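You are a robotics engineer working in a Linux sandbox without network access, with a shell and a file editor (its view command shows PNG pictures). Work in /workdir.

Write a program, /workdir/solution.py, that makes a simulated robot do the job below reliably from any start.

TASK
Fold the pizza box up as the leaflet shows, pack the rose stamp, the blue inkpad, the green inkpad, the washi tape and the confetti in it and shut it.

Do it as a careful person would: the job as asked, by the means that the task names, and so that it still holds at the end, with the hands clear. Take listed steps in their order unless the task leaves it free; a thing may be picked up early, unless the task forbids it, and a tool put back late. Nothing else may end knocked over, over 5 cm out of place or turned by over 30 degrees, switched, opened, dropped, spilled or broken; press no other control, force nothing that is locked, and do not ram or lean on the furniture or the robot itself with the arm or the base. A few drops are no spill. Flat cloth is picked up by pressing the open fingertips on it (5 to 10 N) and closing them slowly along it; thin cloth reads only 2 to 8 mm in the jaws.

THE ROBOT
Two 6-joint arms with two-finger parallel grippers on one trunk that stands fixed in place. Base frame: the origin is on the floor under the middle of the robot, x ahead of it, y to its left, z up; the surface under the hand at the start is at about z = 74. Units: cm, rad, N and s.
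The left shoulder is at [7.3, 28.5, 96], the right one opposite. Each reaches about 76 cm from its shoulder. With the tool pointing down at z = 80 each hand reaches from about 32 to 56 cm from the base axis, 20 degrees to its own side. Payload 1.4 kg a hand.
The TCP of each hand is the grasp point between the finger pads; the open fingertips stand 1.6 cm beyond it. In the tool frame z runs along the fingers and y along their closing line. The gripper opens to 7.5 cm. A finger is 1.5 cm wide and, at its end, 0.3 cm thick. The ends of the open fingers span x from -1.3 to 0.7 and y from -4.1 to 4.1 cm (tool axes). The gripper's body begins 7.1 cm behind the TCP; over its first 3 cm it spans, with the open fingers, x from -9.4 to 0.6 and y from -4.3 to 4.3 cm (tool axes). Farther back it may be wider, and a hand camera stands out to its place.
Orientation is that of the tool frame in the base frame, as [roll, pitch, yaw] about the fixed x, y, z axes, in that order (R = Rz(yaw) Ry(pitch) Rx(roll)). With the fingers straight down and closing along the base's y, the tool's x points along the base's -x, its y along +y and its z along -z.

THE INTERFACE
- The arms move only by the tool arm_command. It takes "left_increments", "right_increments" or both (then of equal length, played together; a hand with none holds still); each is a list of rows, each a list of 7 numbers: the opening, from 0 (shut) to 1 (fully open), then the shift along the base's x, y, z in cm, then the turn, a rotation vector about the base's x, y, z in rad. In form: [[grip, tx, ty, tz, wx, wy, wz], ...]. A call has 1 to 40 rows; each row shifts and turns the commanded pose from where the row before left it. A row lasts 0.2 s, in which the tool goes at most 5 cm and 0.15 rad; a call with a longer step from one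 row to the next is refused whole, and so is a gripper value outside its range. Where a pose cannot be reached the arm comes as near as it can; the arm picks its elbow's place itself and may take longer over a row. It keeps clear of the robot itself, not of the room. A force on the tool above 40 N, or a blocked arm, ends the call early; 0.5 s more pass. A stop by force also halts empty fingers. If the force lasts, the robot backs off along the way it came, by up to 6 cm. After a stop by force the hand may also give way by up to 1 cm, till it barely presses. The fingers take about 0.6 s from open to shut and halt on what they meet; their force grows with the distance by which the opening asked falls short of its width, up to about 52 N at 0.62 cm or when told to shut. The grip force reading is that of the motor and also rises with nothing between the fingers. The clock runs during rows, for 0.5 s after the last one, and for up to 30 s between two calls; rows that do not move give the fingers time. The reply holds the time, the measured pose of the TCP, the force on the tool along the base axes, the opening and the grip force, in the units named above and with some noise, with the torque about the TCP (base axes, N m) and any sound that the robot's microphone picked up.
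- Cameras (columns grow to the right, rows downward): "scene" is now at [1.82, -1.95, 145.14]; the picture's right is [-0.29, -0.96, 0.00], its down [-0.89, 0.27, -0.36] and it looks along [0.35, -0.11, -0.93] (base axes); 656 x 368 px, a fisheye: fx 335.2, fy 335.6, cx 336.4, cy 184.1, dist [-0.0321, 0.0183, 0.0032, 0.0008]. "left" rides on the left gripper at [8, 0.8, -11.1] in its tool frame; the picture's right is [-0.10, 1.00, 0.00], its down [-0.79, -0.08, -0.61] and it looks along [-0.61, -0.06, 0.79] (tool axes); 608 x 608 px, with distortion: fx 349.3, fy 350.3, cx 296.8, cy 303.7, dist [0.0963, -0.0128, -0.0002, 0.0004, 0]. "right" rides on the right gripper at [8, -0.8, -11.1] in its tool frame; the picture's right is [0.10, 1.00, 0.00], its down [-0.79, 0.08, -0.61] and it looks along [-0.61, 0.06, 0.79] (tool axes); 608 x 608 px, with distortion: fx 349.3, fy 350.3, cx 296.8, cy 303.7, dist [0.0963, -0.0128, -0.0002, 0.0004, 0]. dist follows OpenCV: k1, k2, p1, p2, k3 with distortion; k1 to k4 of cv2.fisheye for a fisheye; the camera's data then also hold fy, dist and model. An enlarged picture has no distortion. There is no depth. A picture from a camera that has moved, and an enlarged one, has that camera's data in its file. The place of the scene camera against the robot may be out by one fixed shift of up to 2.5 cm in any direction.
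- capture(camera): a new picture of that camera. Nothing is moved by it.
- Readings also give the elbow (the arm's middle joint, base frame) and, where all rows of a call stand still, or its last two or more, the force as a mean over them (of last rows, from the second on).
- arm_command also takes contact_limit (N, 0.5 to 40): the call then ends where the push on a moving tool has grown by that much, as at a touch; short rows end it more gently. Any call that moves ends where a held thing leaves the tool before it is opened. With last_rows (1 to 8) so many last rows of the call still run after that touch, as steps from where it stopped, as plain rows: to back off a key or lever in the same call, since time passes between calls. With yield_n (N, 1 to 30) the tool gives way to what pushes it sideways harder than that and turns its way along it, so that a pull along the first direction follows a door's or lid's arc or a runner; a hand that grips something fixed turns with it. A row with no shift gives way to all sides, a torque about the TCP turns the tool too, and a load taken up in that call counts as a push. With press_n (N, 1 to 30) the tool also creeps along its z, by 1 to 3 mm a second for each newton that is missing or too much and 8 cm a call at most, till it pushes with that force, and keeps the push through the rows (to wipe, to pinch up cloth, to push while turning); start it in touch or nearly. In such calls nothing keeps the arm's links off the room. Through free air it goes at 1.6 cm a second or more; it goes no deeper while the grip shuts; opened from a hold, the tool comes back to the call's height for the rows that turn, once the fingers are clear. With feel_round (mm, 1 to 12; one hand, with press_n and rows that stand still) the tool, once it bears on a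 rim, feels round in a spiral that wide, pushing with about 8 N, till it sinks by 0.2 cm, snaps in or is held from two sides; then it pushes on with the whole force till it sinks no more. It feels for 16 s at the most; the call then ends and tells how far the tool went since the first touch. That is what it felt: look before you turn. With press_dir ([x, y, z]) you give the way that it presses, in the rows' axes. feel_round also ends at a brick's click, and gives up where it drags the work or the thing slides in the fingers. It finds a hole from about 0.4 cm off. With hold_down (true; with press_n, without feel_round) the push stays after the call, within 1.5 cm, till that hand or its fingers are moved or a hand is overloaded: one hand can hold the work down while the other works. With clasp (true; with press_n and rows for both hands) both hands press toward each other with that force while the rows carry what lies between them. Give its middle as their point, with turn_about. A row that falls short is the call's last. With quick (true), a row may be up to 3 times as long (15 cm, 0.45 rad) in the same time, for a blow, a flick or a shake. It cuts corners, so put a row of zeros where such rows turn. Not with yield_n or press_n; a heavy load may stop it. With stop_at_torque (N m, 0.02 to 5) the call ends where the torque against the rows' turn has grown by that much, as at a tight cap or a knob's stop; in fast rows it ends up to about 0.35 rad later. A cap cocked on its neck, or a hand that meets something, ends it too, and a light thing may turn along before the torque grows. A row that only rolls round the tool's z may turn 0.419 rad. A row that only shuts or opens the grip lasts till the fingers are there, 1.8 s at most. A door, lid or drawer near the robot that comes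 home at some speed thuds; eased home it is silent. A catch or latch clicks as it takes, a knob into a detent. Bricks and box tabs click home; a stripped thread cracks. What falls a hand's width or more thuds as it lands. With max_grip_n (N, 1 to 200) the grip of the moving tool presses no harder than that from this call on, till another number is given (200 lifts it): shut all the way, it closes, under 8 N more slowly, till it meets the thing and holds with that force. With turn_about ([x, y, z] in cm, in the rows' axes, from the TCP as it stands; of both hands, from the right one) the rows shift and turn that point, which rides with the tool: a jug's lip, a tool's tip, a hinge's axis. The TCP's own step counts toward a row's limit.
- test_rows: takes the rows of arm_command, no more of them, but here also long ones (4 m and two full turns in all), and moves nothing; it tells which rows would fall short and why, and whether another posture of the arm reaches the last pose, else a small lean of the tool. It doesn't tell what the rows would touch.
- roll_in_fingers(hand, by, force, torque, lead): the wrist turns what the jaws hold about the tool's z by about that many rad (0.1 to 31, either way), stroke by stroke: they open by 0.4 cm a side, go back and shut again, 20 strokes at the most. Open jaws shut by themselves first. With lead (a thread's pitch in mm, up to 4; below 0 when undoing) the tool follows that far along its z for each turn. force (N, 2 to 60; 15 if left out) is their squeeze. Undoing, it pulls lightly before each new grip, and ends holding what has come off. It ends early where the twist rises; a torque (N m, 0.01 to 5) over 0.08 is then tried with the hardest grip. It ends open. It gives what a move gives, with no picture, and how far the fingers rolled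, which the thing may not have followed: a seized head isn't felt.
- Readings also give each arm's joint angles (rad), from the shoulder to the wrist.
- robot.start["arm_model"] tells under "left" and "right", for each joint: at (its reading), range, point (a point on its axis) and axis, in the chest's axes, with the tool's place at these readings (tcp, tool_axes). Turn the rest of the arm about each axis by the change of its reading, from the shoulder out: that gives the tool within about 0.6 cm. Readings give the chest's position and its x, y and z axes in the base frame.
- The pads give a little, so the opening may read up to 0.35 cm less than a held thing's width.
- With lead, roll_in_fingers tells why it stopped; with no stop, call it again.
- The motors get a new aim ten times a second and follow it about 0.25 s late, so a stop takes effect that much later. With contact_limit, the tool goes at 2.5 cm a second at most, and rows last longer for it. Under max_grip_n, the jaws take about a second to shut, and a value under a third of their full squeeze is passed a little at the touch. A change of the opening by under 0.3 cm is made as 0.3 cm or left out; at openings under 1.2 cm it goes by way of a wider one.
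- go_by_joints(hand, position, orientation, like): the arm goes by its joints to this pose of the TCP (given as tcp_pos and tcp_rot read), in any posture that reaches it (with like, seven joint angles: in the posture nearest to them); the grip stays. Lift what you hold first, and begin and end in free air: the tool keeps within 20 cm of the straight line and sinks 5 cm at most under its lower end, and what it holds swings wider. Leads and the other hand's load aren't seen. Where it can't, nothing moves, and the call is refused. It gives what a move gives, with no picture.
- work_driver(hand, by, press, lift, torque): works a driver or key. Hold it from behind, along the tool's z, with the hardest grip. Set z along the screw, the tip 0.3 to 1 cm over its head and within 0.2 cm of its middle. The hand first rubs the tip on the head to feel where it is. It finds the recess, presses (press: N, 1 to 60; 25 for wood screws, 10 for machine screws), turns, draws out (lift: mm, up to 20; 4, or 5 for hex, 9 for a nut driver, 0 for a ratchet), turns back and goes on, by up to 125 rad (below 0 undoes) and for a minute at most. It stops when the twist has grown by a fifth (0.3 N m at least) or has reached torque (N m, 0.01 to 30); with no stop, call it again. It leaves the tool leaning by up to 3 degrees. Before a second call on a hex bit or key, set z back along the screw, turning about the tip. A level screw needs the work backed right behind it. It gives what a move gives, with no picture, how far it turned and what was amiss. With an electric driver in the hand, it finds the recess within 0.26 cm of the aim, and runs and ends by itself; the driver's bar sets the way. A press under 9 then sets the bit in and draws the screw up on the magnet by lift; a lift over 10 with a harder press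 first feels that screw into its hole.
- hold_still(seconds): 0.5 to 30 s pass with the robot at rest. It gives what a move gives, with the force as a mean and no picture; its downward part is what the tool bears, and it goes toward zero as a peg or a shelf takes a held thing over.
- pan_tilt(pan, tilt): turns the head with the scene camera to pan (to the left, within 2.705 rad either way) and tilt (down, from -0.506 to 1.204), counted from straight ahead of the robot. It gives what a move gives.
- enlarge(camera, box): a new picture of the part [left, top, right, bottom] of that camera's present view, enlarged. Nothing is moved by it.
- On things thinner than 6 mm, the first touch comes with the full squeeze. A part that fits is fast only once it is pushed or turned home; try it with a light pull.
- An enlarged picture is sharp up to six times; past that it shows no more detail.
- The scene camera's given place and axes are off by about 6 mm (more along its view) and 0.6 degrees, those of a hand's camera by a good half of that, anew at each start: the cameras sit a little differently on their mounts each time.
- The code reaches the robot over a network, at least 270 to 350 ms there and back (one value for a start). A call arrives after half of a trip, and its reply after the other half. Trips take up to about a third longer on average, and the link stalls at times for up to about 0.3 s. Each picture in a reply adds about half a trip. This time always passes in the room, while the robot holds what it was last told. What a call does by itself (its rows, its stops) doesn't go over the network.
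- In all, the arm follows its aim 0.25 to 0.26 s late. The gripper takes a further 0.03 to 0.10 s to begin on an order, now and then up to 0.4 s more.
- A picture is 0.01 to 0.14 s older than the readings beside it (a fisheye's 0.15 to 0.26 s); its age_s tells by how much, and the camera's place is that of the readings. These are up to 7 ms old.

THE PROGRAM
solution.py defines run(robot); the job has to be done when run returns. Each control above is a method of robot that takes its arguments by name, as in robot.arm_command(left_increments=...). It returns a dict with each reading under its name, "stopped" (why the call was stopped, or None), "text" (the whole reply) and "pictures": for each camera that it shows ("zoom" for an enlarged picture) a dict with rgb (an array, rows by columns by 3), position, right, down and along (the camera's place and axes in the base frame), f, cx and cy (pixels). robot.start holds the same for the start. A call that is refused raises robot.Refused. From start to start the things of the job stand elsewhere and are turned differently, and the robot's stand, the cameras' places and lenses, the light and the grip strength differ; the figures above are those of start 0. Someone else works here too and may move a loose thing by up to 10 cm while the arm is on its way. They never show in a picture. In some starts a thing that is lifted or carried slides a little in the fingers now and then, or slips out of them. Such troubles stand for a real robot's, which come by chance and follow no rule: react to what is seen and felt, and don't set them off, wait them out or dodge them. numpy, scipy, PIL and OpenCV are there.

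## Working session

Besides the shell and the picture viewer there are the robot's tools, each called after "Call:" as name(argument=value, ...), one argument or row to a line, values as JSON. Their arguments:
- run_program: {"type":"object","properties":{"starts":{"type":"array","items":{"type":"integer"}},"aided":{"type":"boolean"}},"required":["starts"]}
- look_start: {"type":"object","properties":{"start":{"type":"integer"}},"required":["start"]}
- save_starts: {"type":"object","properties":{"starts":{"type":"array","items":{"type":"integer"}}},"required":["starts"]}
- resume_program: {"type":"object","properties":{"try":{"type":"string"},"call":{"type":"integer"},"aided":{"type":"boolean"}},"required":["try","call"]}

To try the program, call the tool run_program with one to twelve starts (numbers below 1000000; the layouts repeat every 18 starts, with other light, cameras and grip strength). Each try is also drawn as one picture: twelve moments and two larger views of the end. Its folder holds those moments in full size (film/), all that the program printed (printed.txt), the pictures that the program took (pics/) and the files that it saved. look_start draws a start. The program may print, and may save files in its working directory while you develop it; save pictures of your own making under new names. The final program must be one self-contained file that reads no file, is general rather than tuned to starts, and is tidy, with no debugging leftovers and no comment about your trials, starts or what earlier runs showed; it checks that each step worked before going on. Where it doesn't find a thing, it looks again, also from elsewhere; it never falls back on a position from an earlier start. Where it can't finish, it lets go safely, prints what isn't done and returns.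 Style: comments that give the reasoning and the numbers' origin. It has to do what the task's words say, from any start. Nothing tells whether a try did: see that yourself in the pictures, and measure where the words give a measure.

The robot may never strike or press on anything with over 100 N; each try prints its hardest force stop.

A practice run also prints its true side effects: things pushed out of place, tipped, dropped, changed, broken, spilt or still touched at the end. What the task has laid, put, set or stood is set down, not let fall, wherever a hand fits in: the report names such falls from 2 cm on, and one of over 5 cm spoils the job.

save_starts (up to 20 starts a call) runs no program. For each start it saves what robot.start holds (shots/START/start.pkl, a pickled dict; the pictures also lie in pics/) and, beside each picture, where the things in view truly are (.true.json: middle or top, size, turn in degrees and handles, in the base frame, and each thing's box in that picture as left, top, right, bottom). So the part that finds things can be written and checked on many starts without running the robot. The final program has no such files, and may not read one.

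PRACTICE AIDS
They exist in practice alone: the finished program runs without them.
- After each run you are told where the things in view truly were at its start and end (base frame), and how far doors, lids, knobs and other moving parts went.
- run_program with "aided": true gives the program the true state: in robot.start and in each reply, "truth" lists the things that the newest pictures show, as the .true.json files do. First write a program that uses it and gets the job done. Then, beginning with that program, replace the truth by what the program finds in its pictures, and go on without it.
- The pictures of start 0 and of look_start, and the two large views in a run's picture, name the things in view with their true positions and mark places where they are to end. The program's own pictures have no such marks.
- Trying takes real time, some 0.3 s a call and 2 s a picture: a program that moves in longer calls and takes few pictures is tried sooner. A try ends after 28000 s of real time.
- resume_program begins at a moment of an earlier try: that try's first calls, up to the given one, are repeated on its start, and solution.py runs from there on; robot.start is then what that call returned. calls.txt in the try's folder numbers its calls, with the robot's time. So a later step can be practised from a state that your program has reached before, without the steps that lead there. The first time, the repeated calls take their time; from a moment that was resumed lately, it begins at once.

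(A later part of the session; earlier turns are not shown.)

Call:
run_program(
  starts=[146,151,129,130,134,135,138,139,140,141,142,143],
  aided=false,
)

```text
start 146: the program ran to its end; ended at 1344 s after 681 calls; force stops 0; side effects: none; picture: runs/112_start146/film.png
truly, at the start (base frame, cm): pizza box middle [45.4, 16.0, 74.1], turned 22.0 degrees; rose stamp middle [49.9, -10.6, 75.4], turned -85.0 degrees; pizza box inside top [45.4, 16.2, 74.2], turned 22.0 degrees; blue inkpad middle [57.1, -10.4, 75.3], turned -94.0 degrees; green inkpad middle [57.1, -17.6, 75.3], turned -87.0 degrees; washi tape middle [49.9, -17.7, 75.3], turned -90.0 degrees; confetti middle [42.7, -13.9, 75.4], turned -90.0 degrees; pizza box left side middle [35.5, 12.0, 74.1], turned to -0.0 degrees (shut 90.0, open 0.0); pizza box left front ear middle [39.2, 3.0, 74.1], turned to -0.0 degrees (shut 90.0, open 0.0); pizza box left back ear middle [31.9, 20.9, 74.1], turned to 0.0 degrees (shut 90.0, open 0.0); gift goods tray middle [49.9, -14.0, 74.6], turned -90.0 degrees; pizza box front wall middle [49.1, 7.1, 74.1], turned to -0.0 degrees (shut 90.0, open 0.0); pizza box back wall middle [41.8, 25.0, 74.1], turned to -0.0 degrees (shut 90.0, open 0.0); pizza box wall top middle [50.1, 4.4, 74.1], turned to -0.0 degrees (shut 90.0, open 0.0); pizza box left lid wing middle [29.2, 30.1, 74.1], turned to 0.0 degrees (shut 90.0, open 0.0); pizza box inner wall middle [51.2, 1.8, 74.1], turned to -0.0 degrees (shut 90.0, open 0.0)
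truly, at the end (base frame, cm): pizza box middle [38.3, 4.9, 74.1], turned 1.0 degrees; blue inkpad middle [33.6, 7.2, 75.2], turned 1.0 degrees; folded cream t-shirt middle [61.2, -45.5, 77.1], turned -89.0 degrees; folded cream t-shirt middle [61.5, -45.1, 75.0], turned -91.0 degrees
truly, parts that move: pizza box left side turns from 90 (shut) to 0 (open) degrees: -0 at the start, -0 to 142.1 on the way, 89.3 at the end; pizza box left front ear turns from 90 (shut) to 0 (open) degrees: -0 at the start, -12.6 to 167.1 on the way, 89.6 at the end; pizza box left back ear turns from 90 (shut) to 0 (open) degrees: 0 at the start, -12.6 to 167.2 on the way, 89.5 at the end; pizza box front wall turns from 90 (shut) to 0 (open) degrees: -0 at the start, -3.6 to 90.5 on the way, 89.5 at the end; pizza box back wall turns from 90 (shut) to 0 (open) degrees: -0 at the start, -1.5 to 90.5 on the way, 87.6 at the end; pizza box wall top turns from 90 (shut) to 0 (open) degrees: -0 at the start, -0.4 to 98.4 on the way, 83.9 at the end; pizza box left lid wing turns from 90 (shut) to 0 (open) degrees: 0 at the start, 0 to 165.1 on the way, 90 at the end; pizza box inner wall turns from 90 (shut) to 0 (open) degrees: -0 at the start, -0 to 110.1 on the way, 95.3 at the end
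trying again: the jaws missed the confetti
the box is folded, packed and shut

start 151: the program ran to its end; ended at 1559 s after 774 calls; force stops 1, the hardest at 40 N; side effects: none; picture: runs/112_start151/film.png
truly, at the start (base frame, cm): pizza box middle [46.5, 17.4, 74.1], turned 5.0 degrees; rose stamp middle [54.4, -11.2, 75.4], turned -120.0 degrees; blue inkpad middle [60.4, -15.2, 75.3], turned -129.0 degrees; green inkpad middle [56.2, -21.1, 75.3], turned -122.0 degrees; washi tape middle [50.3, -17.0, 75.3], turned -125.0 degrees; confetti middle [46.5, -9.8, 75.4], turned -125.0 degrees; pizza box left front ear middle [36.7, 6.8, 74.1], turned to -0.0 degrees (shut 90.0, open 0.0); pizza box left side middle [35.8, 16.4, 74.1], turned to -0.0 degrees (shut 90.0, open 0.0); pizza box front wall middle [47.4, 7.8, 74.1], turned to -0.0 degrees (shut 90.0, open 0.0); pizza box wall top middle [47.6, 4.9, 74.1], turned to -0.0 degrees (shut 90.0, open 0.0); pizza box inner wall middle [47.9, 2.1, 74.1], turned to -0.0 degrees (shut 90.0, open 0.0); pizza box left back ear middle [35.0, 26.0, 74.1], turned to 0.0 degrees (shut 90.0, open 0.0); gift goods tray middle [52.4, -14.0, 74.6], turned -125.0 degrees; pizza box back wall middle [45.6, 27.0, 74.1], turned to -0.0 degrees (shut 90.0, open 0.0); pizza box left lid wing middle [35.1, 35.6, 74.1], turned to 0.0 degrees (shut 90.0, open 0.0); pizza box right front ear middle [58.0, 8.7, 74.1], turned to -0.0 degrees (shut 90.0, open 0.0)
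truly, at the end (base frame, cm): pizza box middle [38.3, 4.2, 74.1], turned -3.0 degrees; rose stamp middle [38.5, 7.4, 75.2], turned -94.0 degrees; blue inkpad middle [33.6, 6.9, 75.2], turned 177.0 degrees
truly, parts that move: pizza box left front ear turns from 90 (shut) to 0 (open) degrees: -0 at the start, -7.6 to 167.1 on the way, 89.6 at the end; pizza box left side turns from 90 (shut) to 0 (open) degrees: -0 at the start, -0 to 139.6 on the way, 89.5 at the end; pizza box front wall turns from 90 (shut) to 0 (open) degrees: -0 at the start, -1.8 to 90.5 on the way, 89.5 at the end; pizza box wall top turns from 90 (shut) to 0 (open) degrees: -0 at the start, -0.4 to 99.3 on the way, 84.1 at the end; pizza box inner wall turns from 90 (shut) to 0 (open) degrees: -0 at the start, -0.1 to 109.3 on the way, 95 at the end; pizza box left back ear turns from 90 (shut) to 0 (open) degrees: 0 at the start, -7.6 to 167.9 on the way, 89.5 at the end; pizza box back wall turns from 90 (shut) to 0 (open) degrees: -0 at the start, -1 to 90.5 on the way, 87.7 at the end; pizza box left lid wing turns from 90 (shut) to 0 (open) degrees: 0 at the start, 0 to 163.6 on the way, 88.9 at the end
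trying again: stopped in row 8 (left hand): the force on the tool passed its limit at 40 N (the readings are from after the stop); the commanded pose is now the measured one
the box is folded, packed and shut

start 129: the program ran to its end; ended at 1317 s after 692 calls; force stops 1, the hardest at 40 N; side effects: none; picture: runs/112_start129/film.png
truly, at the start (base frame, cm): pizza box middle [44.4, 13.5, 74.1], turned 3.0 degrees; rose stamp middle [38.9, -25.3, 75.4], turned 50.0 degrees; pizza box inside top [44.4, 13.6, 74.2], turned 3.0 degrees; blue inkpad middle [33.7, -20.4, 75.3], turned 42.0 degrees; green inkpad middle [38.7, -15.3, 75.3], turned 49.0 degrees; washi tape middle [43.9, -20.3, 75.3], turned 45.0 degrees; confetti middle [46.4, -28.0, 75.4], turned 45.0 degrees; pizza box left front ear middle [34.3, 3.2, 74.1], turned to -0.0 degrees (shut 90.0, open 0.0); pizza box left side middle [33.7, 12.8, 74.1], turned to -0.0 degrees (shut 90.0, open 0.0); pizza box wall top middle [45.1, 1.0, 74.1], turned to -0.0 degrees (shut 90.0, open 0.0); pizza box inner wall middle [45.3, -1.8, 74.1], turned to -0.0 degrees (shut 90.0, open 0.0); pizza box front wall middle [45.0, 3.8, 74.1], turned to -0.0 degrees (shut 90.0, open 0.0); gift goods tray middle [41.3, -22.9, 74.6], turned 45.0 degrees; pizza box left back ear middle [33.1, 22.4, 74.1], turned to 0.0 degrees (shut 90.0, open 0.0); pizza box back wall middle [43.8, 23.1, 74.1], turned to -0.0 degrees (shut 90.0, open 0.0); pizza box right front ear middle [55.6, 4.4, 74.1], turned to -0.0 degrees (shut 90.0, open 0.0)
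truly, at the end (base frame, cm): pizza box middle [37.6, 5.2, 74.1], turned -2.0 degrees; folded cream t-shirt middle [56.2, -50.5, 77.1], turned -89.0 degrees; folded cream t-shirt middle [56.5, -50.1, 75.0], turned -91.0 degrees; gift goods tray middle [41.3, -22.9, 74.6], turned 45.0 degrees
truly, parts that move: pizza box left front ear turns from 90 (shut) to 0 (open) degrees: -0 at the start, -9 to 166.7 on the way, 89.6 at the end; pizza box left side turns from 90 (shut) to 0 (open) degrees: -0 at the start, -0 to 140.3 on the way, 89.6 at the end; pizza box wall top turns from 90 (shut) to 0 (open) degrees: -0 at the start, -0.4 to 99.2 on the way, 84 at the end; pizza box inner wall turns from 90 (shut) to 0 (open) degrees: -0 at the start, -0.1 to 104.1 on the way, 95.1 at the end; pizza box front wall turns from 90 (shut) to 0 (open) degrees: -0 at the start, -2.7 to 90.5 on the way, 89.5 at the end; pizza box left back ear turns from 90 (shut) to 0 (open) degrees: 0 at the start, -8.9 to 168.2 on the way, 89.5 at the end; pizza box back wall turns from 90 (shut) to 0 (open) degrees: -0 at the start, -1.4 to 90.5 on the way, 87.7 at the end; pizza box right front ear turns from 90 (shut) to 0 (open) degrees: -0 at the start, -6 to 165.8 on the way, 89.6 at the end
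trying again: stopped in row 2 (left hand): the force on the tool passed its limit at 40 N (the readings are from after the stop); the commanded pose is now the measured one
the box is folded, packed and shut

start 130: the program ran to its end; ended at 1410 s after 734 calls; force stops 0; side effects: none; picture: runs/112_start130/film.png
truly, at the start (base frame, cm): pizza box middle [36.7, 21.1, 74.1], turned 8.0 degrees; rose stamp middle [39.5, -5.6, 75.4], turned -85.0 degrees; pizza box inside top [36.6, 21.2, 74.2], turned 8.0 degrees; blue inkpad middle [46.7, -5.4, 75.3], turned -94.0 degrees; green inkpad middle [46.7, -12.6, 75.3], turned -86.0 degrees; washi tape middle [39.5, -12.7, 75.3], turned -90.0 degrees; confetti middle [32.3, -9.0, 75.4], turned -90.0 degrees; pizza box left front ear middle [27.4, 10.0, 74.1], turned to -0.0 degrees (shut 90.0, open 0.0); pizza box front wall middle [38.0, 11.5, 74.1], turned to -0.0 degrees (shut 90.0, open 0.0); pizza box left side middle [26.0, 19.6, 74.1], turned to -0.0 degrees (shut 90.0, open 0.0); pizza box wall top middle [38.4, 8.7, 74.1], turned to -0.0 degrees (shut 90.0, open 0.0); pizza box inner wall middle [38.8, 5.9, 74.1], turned to -0.0 degrees (shut 90.0, open 0.0); gift goods tray middle [39.5, -9.0, 74.6], turned -90.0 degrees; pizza box left back ear middle [24.7, 29.1, 74.1], turned to 0.0 degrees (shut 90.0, open 0.0); pizza box right front ear middle [48.6, 13.0, 74.1], turned to -0.0 degrees (shut 90.0, open 0.0); pizza box back wall middle [35.3, 30.6, 74.1], turned to -0.0 degrees (shut 90.0, open 0.0)
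truly, at the end (base frame, cm): pizza box middle [37.5, 6.0, 74.1], turned -1.0 degrees; folded cream t-shirt middle [51.2, -40.5, 77.1], turned -89.0 degrees; folded cream t-shirt middle [51.5, -40.0, 75.0], turned -91.0 degrees; pizza box left back ear middle [32.3, 12.8, 76.7], turned to 89.5 degrees (shut 90.0, open 0.0); pizza box back wall middle [37.6, 13.1, 76.7], turned to 87.9 degrees (shut 90.0, open 0.0)
truly, parts that move: pizza box left front ear turns from 90 (shut) to 0 (open) degrees: -0 at the start, -10 to 167.3 on the way, 89.6 at the end; pizza box front wall turns from 90 (shut) to 0 (open) degrees: -0 at the start, -3.3 to 90.5 on the way, 89.5 at the end; pizza box left side turns from 90 (shut) to 0 (open) degrees: -0 at the start, -0 to 140.9 on the way, 89.4 at the end; pizza box wall top turns from 90 (shut) to 0 (open) degrees: -0 at the start, -0.4 to 98 on the way, 83.9 at the end; pizza box inner wall turns from 90 (shut) to 0 (open) degrees: -0 at the start, -0 to 108.4 on the way, 95.3 at the end; pizza box left back ear turns from 90 (shut) to 0 (open) degrees: 0 at the start, -10 to 168.3 on the way, 89.5 at the end; pizza box right front ear turns from 90 (shut) to 0 (open) degrees: -0 at the start, -9.9 to 164.1 on the way, 89.6 at the end; pizza box back wall turns from 90 (shut) to 0 (open) degrees: -0 at the start, -0.9 to 90.5 on the way, 87.9 at the end
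trying again: the jaws missed the card
trying again: the confetti is no longer where it was
the lid doesn't stay shut; not done: shutting the lid

start 134: the program ran to its end; ended at 1572 s after 862 calls; force stops 1, the hardest at 40 N; side effects: none; picture: runs/112_start134/film.png
truly, at the start (base frame, cm): pizza box middle [46.4, 29.1, 74.1], turned 5.0 degrees; rose stamp middle [46.9, -9.3, 75.4], turned -179.0 degrees; pizza box inside top [46.4, 29.2, 74.2], turned 5.0 degrees; blue inkpad middle [46.6, -16.5, 75.3], turned 173.0 degrees; green inkpad middle [39.4, -16.1, 75.3], turned 180.0 degrees; washi tape middle [39.8, -8.9, 75.3], turned 176.0 degrees; confetti middle [43.9, -1.9, 75.4], turned 176.0 degrees; gift goods tray middle [43.5, -9.1, 74.6], turned 176.0 degrees; pizza box left front ear middle [36.6, 18.5, 74.1], turned to -0.0 degrees (shut 90.0, open 0.0); pizza box left side middle [35.8, 28.2, 74.1], turned to -0.0 degrees (shut 90.0, open 0.0); pizza box inner wall middle [47.8, 13.8, 74.1], turned to -0.0 degrees (shut 90.0, open 0.0); pizza box wall top middle [47.5, 16.6, 74.1], turned to -0.0 degrees (shut 90.0, open 0.0); pizza box front wall middle [47.3, 19.5, 74.1], turned to -0.0 degrees (shut 90.0, open 0.0); pizza box left back ear middle [35.0, 37.7, 74.1], turned to 0.0 degrees (shut 90.0, open 0.0); pizza box right front ear middle [57.9, 20.4, 74.1], turned to -0.0 degrees (shut 90.0, open 0.0); pizza box back wall middle [45.6, 38.7, 74.1], turned to -0.0 degrees (shut 90.0, open 0.0)
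truly, at the end (base frame, cm): pizza box middle [38.7, 10.1, 74.1], turned 0.0 degrees; rose stamp middle [38.4, 13.3, 75.2], turned -180.0 degrees; pizza box inside top [38.7, 10.2, 74.2], turned 0.0 degrees; blue inkpad middle [35.3, 8.2, 75.2], turned -91.0 degrees; green inkpad middle [39.6, 8.4, 75.8], turned 87.0 degrees; washi tape middle [41.8, 13.1, 76.3], turned -118.0 degrees; confetti middle [43.7, 7.6, 75.2], turned -123.0 degrees; pizza box left back ear middle [33.4, 16.9, 76.7], turned to 89.5 degrees (shut 90.0, open 0.0); pizza box back wall middle [38.8, 17.3, 76.7], turned to 87.7 degrees (shut 90.0, open 0.0); pizza box right back ear middle [44.1, 16.8, 76.7], turned to 89.6 degrees (shut 90.0, open 0.0); folded cream t-shirt middle [61.2, -35.5, 77.1], turned -89.0 degrees
truly, parts that move: pizza box left front ear turns from 90 (shut) to 0 (open) degrees: -0 at the start, -10.5 to 166.5 on the way, 89.6 at the end; pizza box left side turns from 90 (shut) to 0 (open) degrees: -0 at the start, -0 to 141.1 on the way, 89.7 at the end; pizza box inner wall turns from 90 (shut) to 0 (open) degrees: -0 at the start, -0.8 to 110.8 on the way, 95.1 at the end; pizza box wall top turns from 90 (shut) to 0 (open) degrees: -0 at the start, -0.8 to 97.3 on the way, 84.1 at the end; pizza box front wall turns from 90 (shut) to 0 (open) degrees: -0 at the start, -3 to 90.5 on the way, 89.5 at the end; pizza box left back ear turns from 90 (shut) to 0 (open) degrees: 0 at the start, -10.5 to 168.1 on the way, 89.5 at the end; pizza box right front ear turns from 90 (shut) to 0 (open) degrees: -0 at the start, -8.8 to 163.2 on the way, 89.6 at the end; pizza box back wall turns from 90 (shut) to 0 (open) degrees: -0 at the start, -0.8 to 90.5 on the way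, 87.7 at the end
trying again: stopped in row 9 (left hand): the force on the tool passed its limit at 40 N (the readings are from after the stop); the commanded pose is now the measured one
trying again: the right hand met no surface where it should have
the box is folded, packed and shut

start 135: the program ran to its end; ended at 1481 s after 744 calls; force stops 0; side effects: none; picture: runs/112_start135/film.png
truly, at the start (base frame, cm): pizza box middle [39.2, 20.8, 74.1], turned -5.0 degrees; rose stamp middle [40.3, -10.1, 75.4], turned 1.0 degrees; pizza box inside top [39.2, 20.9, 74.2], turned -5.0 degrees; blue inkpad middle [40.6, -2.9, 75.3], turned -7.0 degrees; green inkpad middle [47.7, -3.3, 75.3], turned 0.0 degrees; washi tape middle [47.4, -10.5, 75.3], turned -4.0 degrees; confetti middle [43.2, -17.5, 75.4], turned -4.0 degrees; pizza box left front ear middle [27.8, 12.0, 74.1], turned to -0.0 degrees (shut 90.0, open 0.0); pizza box front wall middle [38.4, 11.1, 74.1], turned to -0.0 degrees (shut 90.0, open 0.0); pizza box left side middle [28.5, 21.6, 74.1], turned to -0.0 degrees (shut 90.0, open 0.0); pizza box wall top middle [38.2, 8.3, 74.1], turned to -0.0 degrees (shut 90.0, open 0.0); gift goods tray middle [43.7, -10.3, 74.6], turned -4.0 degrees; pizza box inner wall middle [38.0, 5.5, 74.1], turned to -0.0 degrees (shut 90.0, open 0.0); pizza box left back ear middle [29.3, 31.2, 74.1], turned to 0.0 degrees (shut 90.0, open 0.0); pizza box right front ear middle [49.1, 10.2, 74.1], turned to -0.0 degrees (shut 90.0, open 0.0); pizza box back wall middle [40.0, 30.4, 74.1], turned to -0.0 degrees (shut 90.0, open 0.0)
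truly, at the end (base frame, cm): pizza box middle [39.4, 9.1, 74.1], turned -6.0 degrees; rose stamp middle [39.1, 13.0, 75.2], turned -95.0 degrees; pizza box inside top [39.4, 9.2, 74.2], turned -6.0 degrees; blue inkpad middle [34.3, 12.0, 75.2], turned 84.0 degrees; green inkpad middle [34.4, 7.1, 75.2], turned -6.0 degrees; washi tape middle [39.7, 6.9, 75.1], turned 54.0 degrees; pizza box left back ear middle [34.8, 16.4, 76.7], turned to 89.4 degrees (shut 90.0, open 0.0); folded cream t-shirt middle [56.2, -40.5, 77.1], turned -89.0 degrees; pizza box back wall middle [40.1, 16.2, 76.7], turned to 87.4 degrees (shut 90.0, open 0.0); folded cream t-shirt middle [56.5, -40.1, 75.0], turned -91.0 degrees; pizza box right back ear middle [45.4, 15.3, 76.7], turned to 89.4 degrees (shut 90.0, open 0.0); pizza box left lid wing middle [31.7, 10.1, 77.7], turned to 87.9 degrees (shut 90.0, open 0.0)
truly, parts that move: pizza box left front ear turns from 90 (shut) to 0 (open) degrees: -0 at the start, -8.8 to 167.3 on the way, 89.6 at the end; pizza box front wall turns from 90 (shut) to 0 (open) degrees: -0 at the start, -1.6 to 90.5 on the way, 89.5 at the end; pizza box left side turns from 90 (shut) to 0 (open) degrees: -0 at the start, -0 to 140.2 on the way, 89.6 at the end; pizza box wall top turns from 90 (shut) to 0 (open) degrees: -0 at the start, -0.6 to 97.7 on the way, 83.9 at the end; pizza box inner wall turns from 90 (shut) to 0 (open) degrees: -0 at the start, -0.7 to 108.6 on the way, 95.3 at the end; pizza box left back ear turns from 90 (shut) to 0 (open) degrees: 0 at the start, -8.8 to 167.2 on the way, 89.4 at the end; pizza box right front ear turns from 90 (shut) to 0 (open) degrees: -0 at the start, -7.4 to 164.9 on the way, 89.6 at the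 end; pizza box back wall turns from 90 (shut) to 0 (open) degrees: -0 at the start, -1.1 to 90.5 on the way, 87.4 at the end
the box is folded, packed and shut

start 138: the program ran to its end; ended at 1266 s after 658 calls; force stops 0; side effects: none; picture: runs/112_start138/film.png
truly, at the start (base frame, cm): pizza box middle [31.8, 14.5, 74.1], turned -19.0 degrees; rose stamp middle [44.3, -18.0, 75.4], turned -176.0 degrees; pizza box inside top [31.9, 14.6, 74.2], turned -19.0 degrees; blue inkpad middle [44.3, -25.2, 75.3], turned 175.0 degrees; green inkpad middle [37.1, -25.1, 75.3], turned -178.0 degrees; washi tape middle [37.2, -17.9, 75.3], turned 179.0 degrees; confetti middle [41.1, -10.8, 75.4], turned 179.0 degrees; pizza box front wall middle [28.7, 5.3, 74.1], turned to -0.0 degrees (shut 90.0, open 0.0); pizza box wall top middle [27.8, 2.6, 74.1], turned to -0.0 degrees (shut 90.0, open 0.0); pizza box inner wall middle [26.9, -0.1, 74.1], turned to -0.0 degrees (shut 90.0, open 0.0); pizza box left front ear middle [18.6, 8.7, 74.1], turned to -0.0 degrees (shut 90.0, open 0.0); gift goods tray middle [40.9, -18.0, 74.6], turned 179.0 degrees; pizza box right front ear middle [38.8, 1.8, 74.1], turned to -0.0 degrees (shut 90.0, open 0.0); pizza box left side middle [21.7, 17.9, 74.1], turned to -0.0 degrees (shut 90.0, open 0.0); pizza box right side middle [42.0, 11.0, 74.1], turned to -0.0 degrees (shut 90.0, open 0.0); pizza box back wall middle [34.9, 23.6, 74.1], turned to -0.0 degrees (shut 90.0, open 0.0)
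truly, at the end (base frame, cm): pizza box middle [38.4, 4.7, 74.1], turned -2.0 degrees; folded cream t-shirt middle [51.2, -45.5, 77.1], turned -89.0 degrees; folded cream t-shirt middle [51.5, -45.1, 75.0], turned -91.0 degrees; gift goods tray middle [41.0, -18.0, 74.6], turned 178.0 degrees; pizza box left back ear middle [33.4, 11.7, 76.7], turned to 89.5 degrees (shut 90.0, open 0.0)
truly, parts that move: pizza box front wall turns from 90 (shut) to 0 (open) degrees: -0 at the start, -2.3 to 90.5 on the way, 89.5 at the end; pizza box wall top turns from 90 (shut) to 0 (open) degrees: -0 at the start, -0.3 to 98.5 on the way, 84.1 at the end; pizza box inner wall turns from 90 (shut) to 0 (open) degrees: -0 at the start, -0.1 to 108.3 on the way, 95.1 at the end; pizza box left front ear turns from 90 (shut) to 0 (open) degrees: -0 at the start, -12.8 to 166.3 on the way, 89.6 at the end; pizza box right front ear turns from 90 (shut) to 0 (open) degrees: -0 at the start, -8.3 to 165 on the way, 89.6 at the end; pizza box left side turns from 90 (shut) to 0 (open) degrees: -0 at the start, -0 to 142.1 on the way, 89.9 at the end; pizza box right side turns from 90 (shut) to 0 (open) degrees: -0 at the start, -0 to 142.3 on the way, 90.1 at the end; pizza box back wall turns from 90 (shut) to 0 (open) degrees: -0 at the start, -1.1 to 90.5 on the way, 87.8 at the end
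the box is folded, packed and shut

start 139: the program ran to its end; ended at 1506 s after 802 calls; force stops 1, the hardest at 40 N; side effects: none; picture: runs/112_start139/film.png
truly, at the start (base frame, cm): pizza box middle [52.3, 22.9, 74.1], turned -2.0 degrees; rose stamp middle [45.7, -13.6, 75.4], turned 23.0 degrees; pizza box inside top [52.3, 23.1, 74.2], turned -2.0 degrees; blue inkpad middle [43.3, -6.8, 75.3], turned 14.0 degrees; green inkpad middle [50.2, -4.6, 75.3], turned 21.0 degrees; washi tape middle [52.5, -11.4, 75.3], turned 18.0 degrees; confetti middle [51.2, -19.4, 75.4], turned 18.0 degrees; pizza box left side middle [41.6, 23.3, 74.1], turned to -0.0 degrees (shut 90.0, open 0.0); pizza box left front ear middle [41.3, 13.6, 74.1], turned to -0.0 degrees (shut 90.0, open 0.0); pizza box left back ear middle [42.0, 32.9, 74.1], turned to 0.0 degrees (shut 90.0, open 0.0); pizza box front wall middle [52.0, 13.3, 74.1], turned to -0.0 degrees (shut 90.0, open 0.0); pizza box wall top middle [51.9, 10.4, 74.1], turned to -0.0 degrees (shut 90.0, open 0.0); pizza box back wall middle [52.7, 32.6, 74.1], turned to -0.0 degrees (shut 90.0, open 0.0); pizza box inner wall middle [51.8, 7.6, 74.1], turned to -0.0 degrees (shut 90.0, open 0.0); pizza box left lid wing middle [43.3, 42.5, 74.1], turned to 0.0 degrees (shut 90.0, open 0.0); pizza box right side middle [63.0, 22.5, 74.1], turned to -0.0 degrees (shut 90.0, open 0.0)
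truly, at the end (base frame, cm): pizza box middle [38.3, 4.9, 74.1], turned 5.0 degrees
truly, parts that move: pizza box left side turns from 90 (shut) to 0 (open) degrees: -0 at the start, -0 to 141.3 on the way, 89.5 at the end; pizza box left front ear turns from 90 (shut) to 0 (open) degrees: -0 at the start, -10.9 to 167.5 on the way, 89.6 at the end; pizza box left back ear turns from 90 (shut) to 0 (open) degrees: 0 at the start, -10.9 to 166.9 on the way, 89.6 at the end; pizza box front wall turns from 90 (shut) to 0 (open) degrees: -0 at the start, -1 to 90.4 on the way, 89.5 at the end; pizza box wall top turns from 90 (shut) to 0 (open) degrees: -0 at the start, -0.3 to 97.7 on the way, 83.9 at the end; pizza box back wall turns from 90 (shut) to 0 (open) degrees: -0 at the start, -1.2 to 90.5 on the way, 89.8 at the end; pizza box inner wall turns from 90 (shut) to 0 (open) degrees: -0 at the start, -0.1 to 103.2 on the way, 95.2 at the end; pizza box left lid wing turns from 90 (shut) to 0 (open) degrees: 0 at the start, 0 to 166.4 on the way, 91.9 at the end
trying again: stopped in row 6 (right hand): the force on the tool passed its limit at 40 N (the readings are from after the stop); the commanded pose is now the measured one
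the box is folded, packed and shut

start 140: the program ran to its end; ended at 1362 s after 671 calls; force stops 0; side effects: none; picture: runs/112_start140/film.png
truly, at the start (base frame, cm): pizza box middle [32.3, 19.2, 74.1], turned -8.0 degrees; rose stamp middle [38.6, -7.1, 75.4], turned -108.0 degrees; pizza box inside top [32.4, 19.4, 74.2], turned -8.0 degrees; blue inkpad middle [45.4, -9.7, 75.3], turned -117.0 degrees; green inkpad middle [42.5, -16.3, 75.3], turned -109.0 degrees; washi tape middle [35.9, -13.6, 75.3], turned -113.0 degrees; confetti middle [30.7, -7.4, 75.4], turned -113.0 degrees; gift goods tray middle [37.3, -10.2, 74.6], turned -113.0 degrees; pizza box front wall middle [30.9, 9.7, 74.1], turned to -0.0 degrees (shut 90.0, open 0.0); pizza box left side middle [21.7, 20.8, 74.1], turned to -0.0 degrees (shut 90.0, open 0.0); pizza box wall top middle [30.5, 6.8, 74.1], turned to -0.0 degrees (shut 90.0, open 0.0); pizza box left front ear middle [20.4, 11.2, 74.1], turned to -0.0 degrees (shut 90.0, open 0.0); pizza box back wall middle [33.7, 28.8, 74.1], turned to -0.0 degrees (shut 90.0, open 0.0); pizza box inner wall middle [30.1, 4.0, 74.1], turned to -0.0 degrees (shut 90.0, open 0.0); pizza box right side middle [42.9, 17.7, 74.1], turned to -0.0 degrees (shut 90.0, open 0.0); pizza box left back ear middle [23.1, 30.2, 74.1], turned to 0.0 degrees (shut 90.0, open 0.0)
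truly, at the end (base frame, cm): pizza box middle [38.0, 6.2, 74.1], turned -8.0 degrees; rose stamp middle [38.4, 9.5, 75.2], turned -98.0 degrees; pizza box inside top [38.1, 6.3, 74.2], turned -8.0 degrees; washi tape middle [38.3, 3.5, 75.1], turned -89.0 degrees; confetti middle [42.7, 7.0, 75.2], turned -28.0 degrees; folded cream t-shirt middle [51.2, -40.5, 77.1], turned -89.0 degrees; folded cream t-shirt middle [51.5, -40.1, 75.0], turned -91.0 degrees; pizza box left back ear middle [33.7, 13.6, 76.7], turned to 89.5 degrees (shut 90.0, open 0.0); pizza box back wall middle [39.0, 13.3, 76.7], turned to 87.7 degrees (shut 90.0, open 0.0)
truly, parts that move: pizza box front wall turns from 90 (shut) to 0 (open) degrees: -0 at the start, -1.4 to 90.5 on the way, 89.5 at the end; pizza box left side turns from 90 (shut) to 0 (open) degrees: -0 at the start, -0 to 140.9 on the way, 89.6 at the end; pizza box wall top turns from 90 (shut) to 0 (open) degrees: -0 at the start, -0.4 to 98.2 on the way, 84 at the end; pizza box left front ear turns from 90 (shut) to 0 (open) degrees: -0 at the start, -10.2 to 167.9 on the way, 89.6 at the end; pizza box back wall turns from 90 (shut) to 0 (open) degrees: -0 at the start, -1.2 to 90.5 on the way, 87.7 at the end; pizza box inner wall turns from 90 (shut) to 0 (open) degrees: -0 at the start, -0.1 to 109 on the way, 95.2 at the end; pizza box right side turns from 90 (shut) to 0 (open) degrees: -0 at the start, -0 to 142.1 on the way, 89.8 at the end; pizza box left back ear turns from 90 (shut) to 0 (open) degrees: 0 at the start, -10.2 to 167.7 on the way, 89.5 at the end
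the box is folded, packed and shut

start 141: the program ran to its end; ended at 1337 s after 651 calls; force stops 0; side effects: none; picture: runs/112_start141/film.png
truly, at the start (base frame, cm): pizza box middle [33.7, 20.4, 74.1], turned -15.0 degrees; rose stamp middle [32.6, -13.9, 75.4], turned 26.0 degrees; pizza box inside top [33.7, 20.6, 74.2], turned -15.0 degrees; blue inkpad middle [29.9, -7.2, 75.3], turned 17.0 degrees; green inkpad middle [36.6, -4.6, 75.3], turned 25.0 degrees; washi tape middle [39.3, -11.3, 75.3], turned 21.0 degrees; confetti middle [38.4, -19.4, 75.4], turned 21.0 degrees; gift goods tray middle [35.8, -12.6, 74.6], turned 21.0 degrees; pizza box inner wall middle [29.7, 5.6, 74.1], turned to -0.0 degrees (shut 90.0, open 0.0); pizza box front wall middle [31.2, 11.1, 74.1], turned to -0.0 degrees (shut 90.0, open 0.0); pizza box wall top middle [30.5, 8.4, 74.1], turned to -0.0 degrees (shut 90.0, open 0.0); pizza box left front ear middle [20.8, 13.8, 74.1], turned to -0.0 degrees (shut 90.0, open 0.0); pizza box left side middle [23.3, 23.2, 74.1], turned to -0.0 degrees (shut 90.0, open 0.0); pizza box right front ear middle [41.5, 8.3, 74.1], turned to -0.0 degrees (shut 90.0, open 0.0); pizza box right side middle [44.0, 17.7, 74.1], turned to -0.0 degrees (shut 90.0, open 0.0); pizza box back wall middle [36.1, 29.8, 74.1], turned to -0.0 degrees (shut 90.0, open 0.0)
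truly, at the end (base frame, cm): pizza box middle [37.7, 8.4, 74.1], turned -2.0 degrees; rose stamp middle [37.4, 11.6, 75.2], turned 89.0 degrees; blue inkpad middle [32.8, 11.2, 75.2], turned 88.0 degrees; green inkpad middle [32.7, 6.0, 75.2], turned 88.0 degrees; washi tape middle [38.3, 6.0, 75.1], turned 49.0 degrees; folded cream t-shirt middle [51.2, -40.5, 77.1], turned -89.0 degrees; folded cream t-shirt middle [51.5, -40.0, 75.0], turned -91.0 degrees; pizza box left back ear middle [32.6, 15.3, 76.7], turned to 89.5 degrees (shut 90.0, open 0.0); pizza box back wall middle [37.9, 15.5, 76.7], turned to 87.6 degrees (shut 90.0, open 0.0)
truly, parts that move: pizza box inner wall turns from 90 (shut) to 0 (open) degrees: -0 at the start, -0 to 110.1 on the way, 95.3 at the end; pizza box front wall turns from 90 (shut) to 0 (open) degrees: -0 at the start, -4 to 90.5 on the way, 89.5 at the end; pizza box wall top turns from 90 (shut) to 0 (open) degrees: -0 at the start, -0.3 to 97.8 on the way, 83.9 at the end; pizza box left front ear turns from 90 (shut) to 0 (open) degrees: -0 at the start, -10.3 to 167.9 on the way, 89.6 at the end; pizza box left side turns from 90 (shut) to 0 (open) degrees: -0 at the start, -0 to 141 on the way, 89.2 at the end; pizza box right front ear turns from 90 (shut) to 0 (open) degrees: -0 at the start, -8.4 to 164.9 on the way, 89.6 at the end; pizza box right side turns from 90 (shut) to 0 (open) degrees: -0 at the start, -0 to 140.1 on the way, 90.2 at the end; pizza box back wall turns from 90 (shut) to 0 (open) degrees: -0 at the start, -1.3 to 90.5 on the way, 87.6 at the end
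the box is folded, packed and shut

start 142: the program ran to its end; ended at 1369 s after 675 calls; force stops 0; side effects: none; picture: runs/112_start142/film.png
truly, at the start (base frame, cm): pizza box middle [42.8, 14.5, 74.1], turned 0.0 degrees; rose stamp middle [49.5, -10.6, 75.4], turned -85.0 degrees; pizza box inside top [42.8, 14.6, 74.2], turned 0.0 degrees; blue inkpad middle [56.7, -10.4, 75.3], turned -94.0 degrees; green inkpad middle [56.7, -17.6, 75.3], turned -86.0 degrees; washi tape middle [49.5, -17.7, 75.3], turned -90.0 degrees; confetti middle [42.3, -14.0, 75.4], turned -90.0 degrees; pizza box left front ear middle [32.2, 4.8, 74.1], turned to -0.0 degrees (shut 90.0, open 0.0); pizza box left side middle [32.1, 14.5, 74.1], turned to -0.0 degrees (shut 90.0, open 0.0); gift goods tray middle [49.5, -14.0, 74.6], turned -90.0 degrees; pizza box front wall middle [42.8, 4.8, 74.1], turned to -0.0 degrees (shut 90.0, open 0.0); pizza box wall top middle [42.8, 2.0, 74.1], turned to -0.0 degrees (shut 90.0, open 0.0); pizza box left back ear middle [32.2, 24.1, 74.1], turned to 0.0 degrees (shut 90.0, open 0.0); pizza box inner wall middle [42.8, -0.8, 74.1], turned to -0.0 degrees (shut 90.0, open 0.0); pizza box back wall middle [42.8, 24.1, 74.1], turned to -0.0 degrees (shut 90.0, open 0.0); pizza box left lid wing middle [33.2, 33.7, 74.1], turned to 0.0 degrees (shut 90.0, open 0.0)
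truly, at the end (base frame, cm): pizza box middle [37.6, 4.5, 74.1], turned -1.0 degrees; blue inkpad middle [33.2, 6.8, 75.2], turned 0.0 degrees; green inkpad middle [32.8, 2.4, 75.2], turned -1.0 degrees; folded cream t-shirt middle [61.2, -45.5, 77.1], turned -89.0 degrees
truly, parts that move: pizza box left front ear turns from 90 (shut) to 0 (open) degrees: -0 at the start, -9.8 to 166.2 on the way, 89.6 at the end; pizza box left side turns from 90 (shut) to 0 (open) degrees: -0 at the start, -0 to 140.7 on the way, 89.5 at the end; pizza box front wall turns from 90 (shut) to 0 (open) degrees: -0 at the start, -2.4 to 90.5 on the way, 89.5 at the end; pizza box wall top turns from 90 (shut) to 0 (open) degrees: -0 at the start, -0.3 to 97.1 on the way, 83.9 at the end; pizza box left back ear turns from 90 (shut) to 0 (open) degrees: 0 at the start, -9.8 to 167.7 on the way, 89.5 at the end; pizza box inner wall turns from 90 (shut) to 0 (open) degrees: -0 at the start, -0.1 to 107.3 on the way, 95.2 at the end; pizza box back wall turns from 90 (shut) to 0 (open) degrees: -0 at the start, -1.2 to 90.5 on the way, 87.7 at the end; pizza box left lid wing turns from 90 (shut) to 0 (open) degrees: 0 at the start, 0 to 165.6 on the way, 90.4 at the end
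the box is folded, packed and shut

start 143: the program ran to its end; ended at 1387 s after 725 calls; force stops 0; side effects: none; picture: runs/112_start143/film.png
truly, at the start (base frame, cm): pizza box middle [33.4, 18.1, 74.1], turned -10.0 degrees; rose stamp middle [30.9, -12.0, 75.4], turned -16.0 degrees; pizza box inside top [33.4, 18.2, 74.2], turned -10.0 degrees; blue inkpad middle [33.2, -5.2, 75.3], turned -24.0 degrees; green inkpad middle [40.0, -7.8, 75.3], turned -17.0 degrees; washi tape middle [37.5, -14.5, 75.3], turned -21.0 degrees; confetti middle [31.5, -20.0, 75.4], turned -21.0 degrees; pizza box front wall middle [31.7, 8.6, 74.1], turned to -0.0 degrees (shut 90.0, open 0.0); pizza box wall top middle [31.2, 5.8, 74.1], turned to -0.0 degrees (shut 90.0, open 0.0); gift goods tray middle [34.1, -13.2, 74.6], turned -21.0 degrees; pizza box inner wall middle [30.7, 3.0, 74.1], turned to -0.0 degrees (shut 90.0, open 0.0); pizza box right front ear middle [42.2, 6.7, 74.1], turned to -0.0 degrees (shut 90.0, open 0.0); pizza box left front ear middle [21.1, 10.4, 74.1], turned to -0.0 degrees (shut 90.0, open 0.0); pizza box right side middle [43.9, 16.2, 74.1], turned to -0.0 degrees (shut 90.0, open 0.0); pizza box left side middle [22.8, 20.0, 74.1], turned to -0.0 degrees (shut 90.0, open 0.0); pizza box back wall middle [35.0, 27.6, 74.1], turned to -0.0 degrees (shut 90.0, open 0.0)
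truly, at the end (base frame, cm): pizza box middle [38.5, 5.2, 74.1], turned -8.0 degrees; rose stamp middle [38.7, 8.4, 75.2], turned -8.0 degrees; blue inkpad middle [34.0, 7.9, 75.2], turned -8.0 degrees; green inkpad middle [33.8, 3.6, 75.2], turned -9.0 degrees; folded cream t-shirt middle [51.2, -40.5, 77.1], turned -89.0 degrees; folded cream t-shirt middle [51.5, -40.1, 75.0], turned -91.0 degrees; pizza box left back ear middle [34.2, 12.7, 76.7], turned to 89.5 degrees (shut 90.0, open 0.0)
truly, parts that move: pizza box front wall turns from 90 (shut) to 0 (open) degrees: -0 at the start, -1.7 to 90.5 on the way, 89.5 at the end; pizza box wall top turns from 90 (shut) to 0 (open) degrees: -0 at the start, -0.3 to 98.5 on the way, 84.1 at the end; pizza box inner wall turns from 90 (shut) to 0 (open) degrees: -0 at the start, -0.1 to 108.2 on the way, 95.1 at the end; pizza box right front ear turns from 90 (shut) to 0 (open) degrees: -0 at the start, -7.1 to 164.1 on the way, 89.6 at the end; pizza box left front ear turns from 90 (shut) to 0 (open) degrees: -0 at the start, -9.6 to 167 on the way, 89.6 at the end; pizza box right side turns from 90 (shut) to 0 (open) degrees: -0 at the start, -0 to 139.4 on the way, 89.2 at the end; pizza box left side turns from 90 (shut) to 0 (open) degrees: -0 at the start, -0 to 140.6 on the way, 89.5 at the end; pizza box back wall turns from 90 (shut) to 0 (open) degrees: -0 at the start, -0.8 to 90.5 on the way, 88.2 at the end
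the box is folded, packed and shut
```

```bash
cd /workdir; cat ends.py; python ends.py runs/112_start*; ls runs/112_start130 runs/112_start130/film | head -50
```

```text
import sys,glob,cv2,numpy as np
ims=[]
for d in sys.argv[1:]:
    z=sorted(glob.glob(d+'/pics/*_zoom.png'),key=lambda f:int(f.split('/')[-1].split('_')[0]))
    im=cv2.imread(z[-1]); im=cv2.resize(im,None,fx=300/max(im.shape[:2]),fy=300/max(im.shape[:2]),interpolation=cv2.INTER_AREA)
    a=np.zeros((300,300,3),np.uint8); a[:im.shape[0],:im.shape[1]]=im
    cv2.putText(a,d.split('/')[-1],(4,18),0,.6,(0,255,255),2); ims.append(a)
while len(ims)%4: ims.append(0*ims[0])
cv2.imwrite('w/m.png',np.vstack([np.hstack(ims[k:k+4]) for k in range(0,len(ims),4)]))
runs/112_start130:
calls.txt
film
film.png
pics
printed.txt
solution.py

runs/112_start130/film:
00_0s.png
01_38s.png
02_84s.png
03_160s.png
04_254s.png
05_395s.png
06_585s.png
07_728s.png
08_897s.png
09_1062s.png
10_1193s.png
11_1410s.png
```

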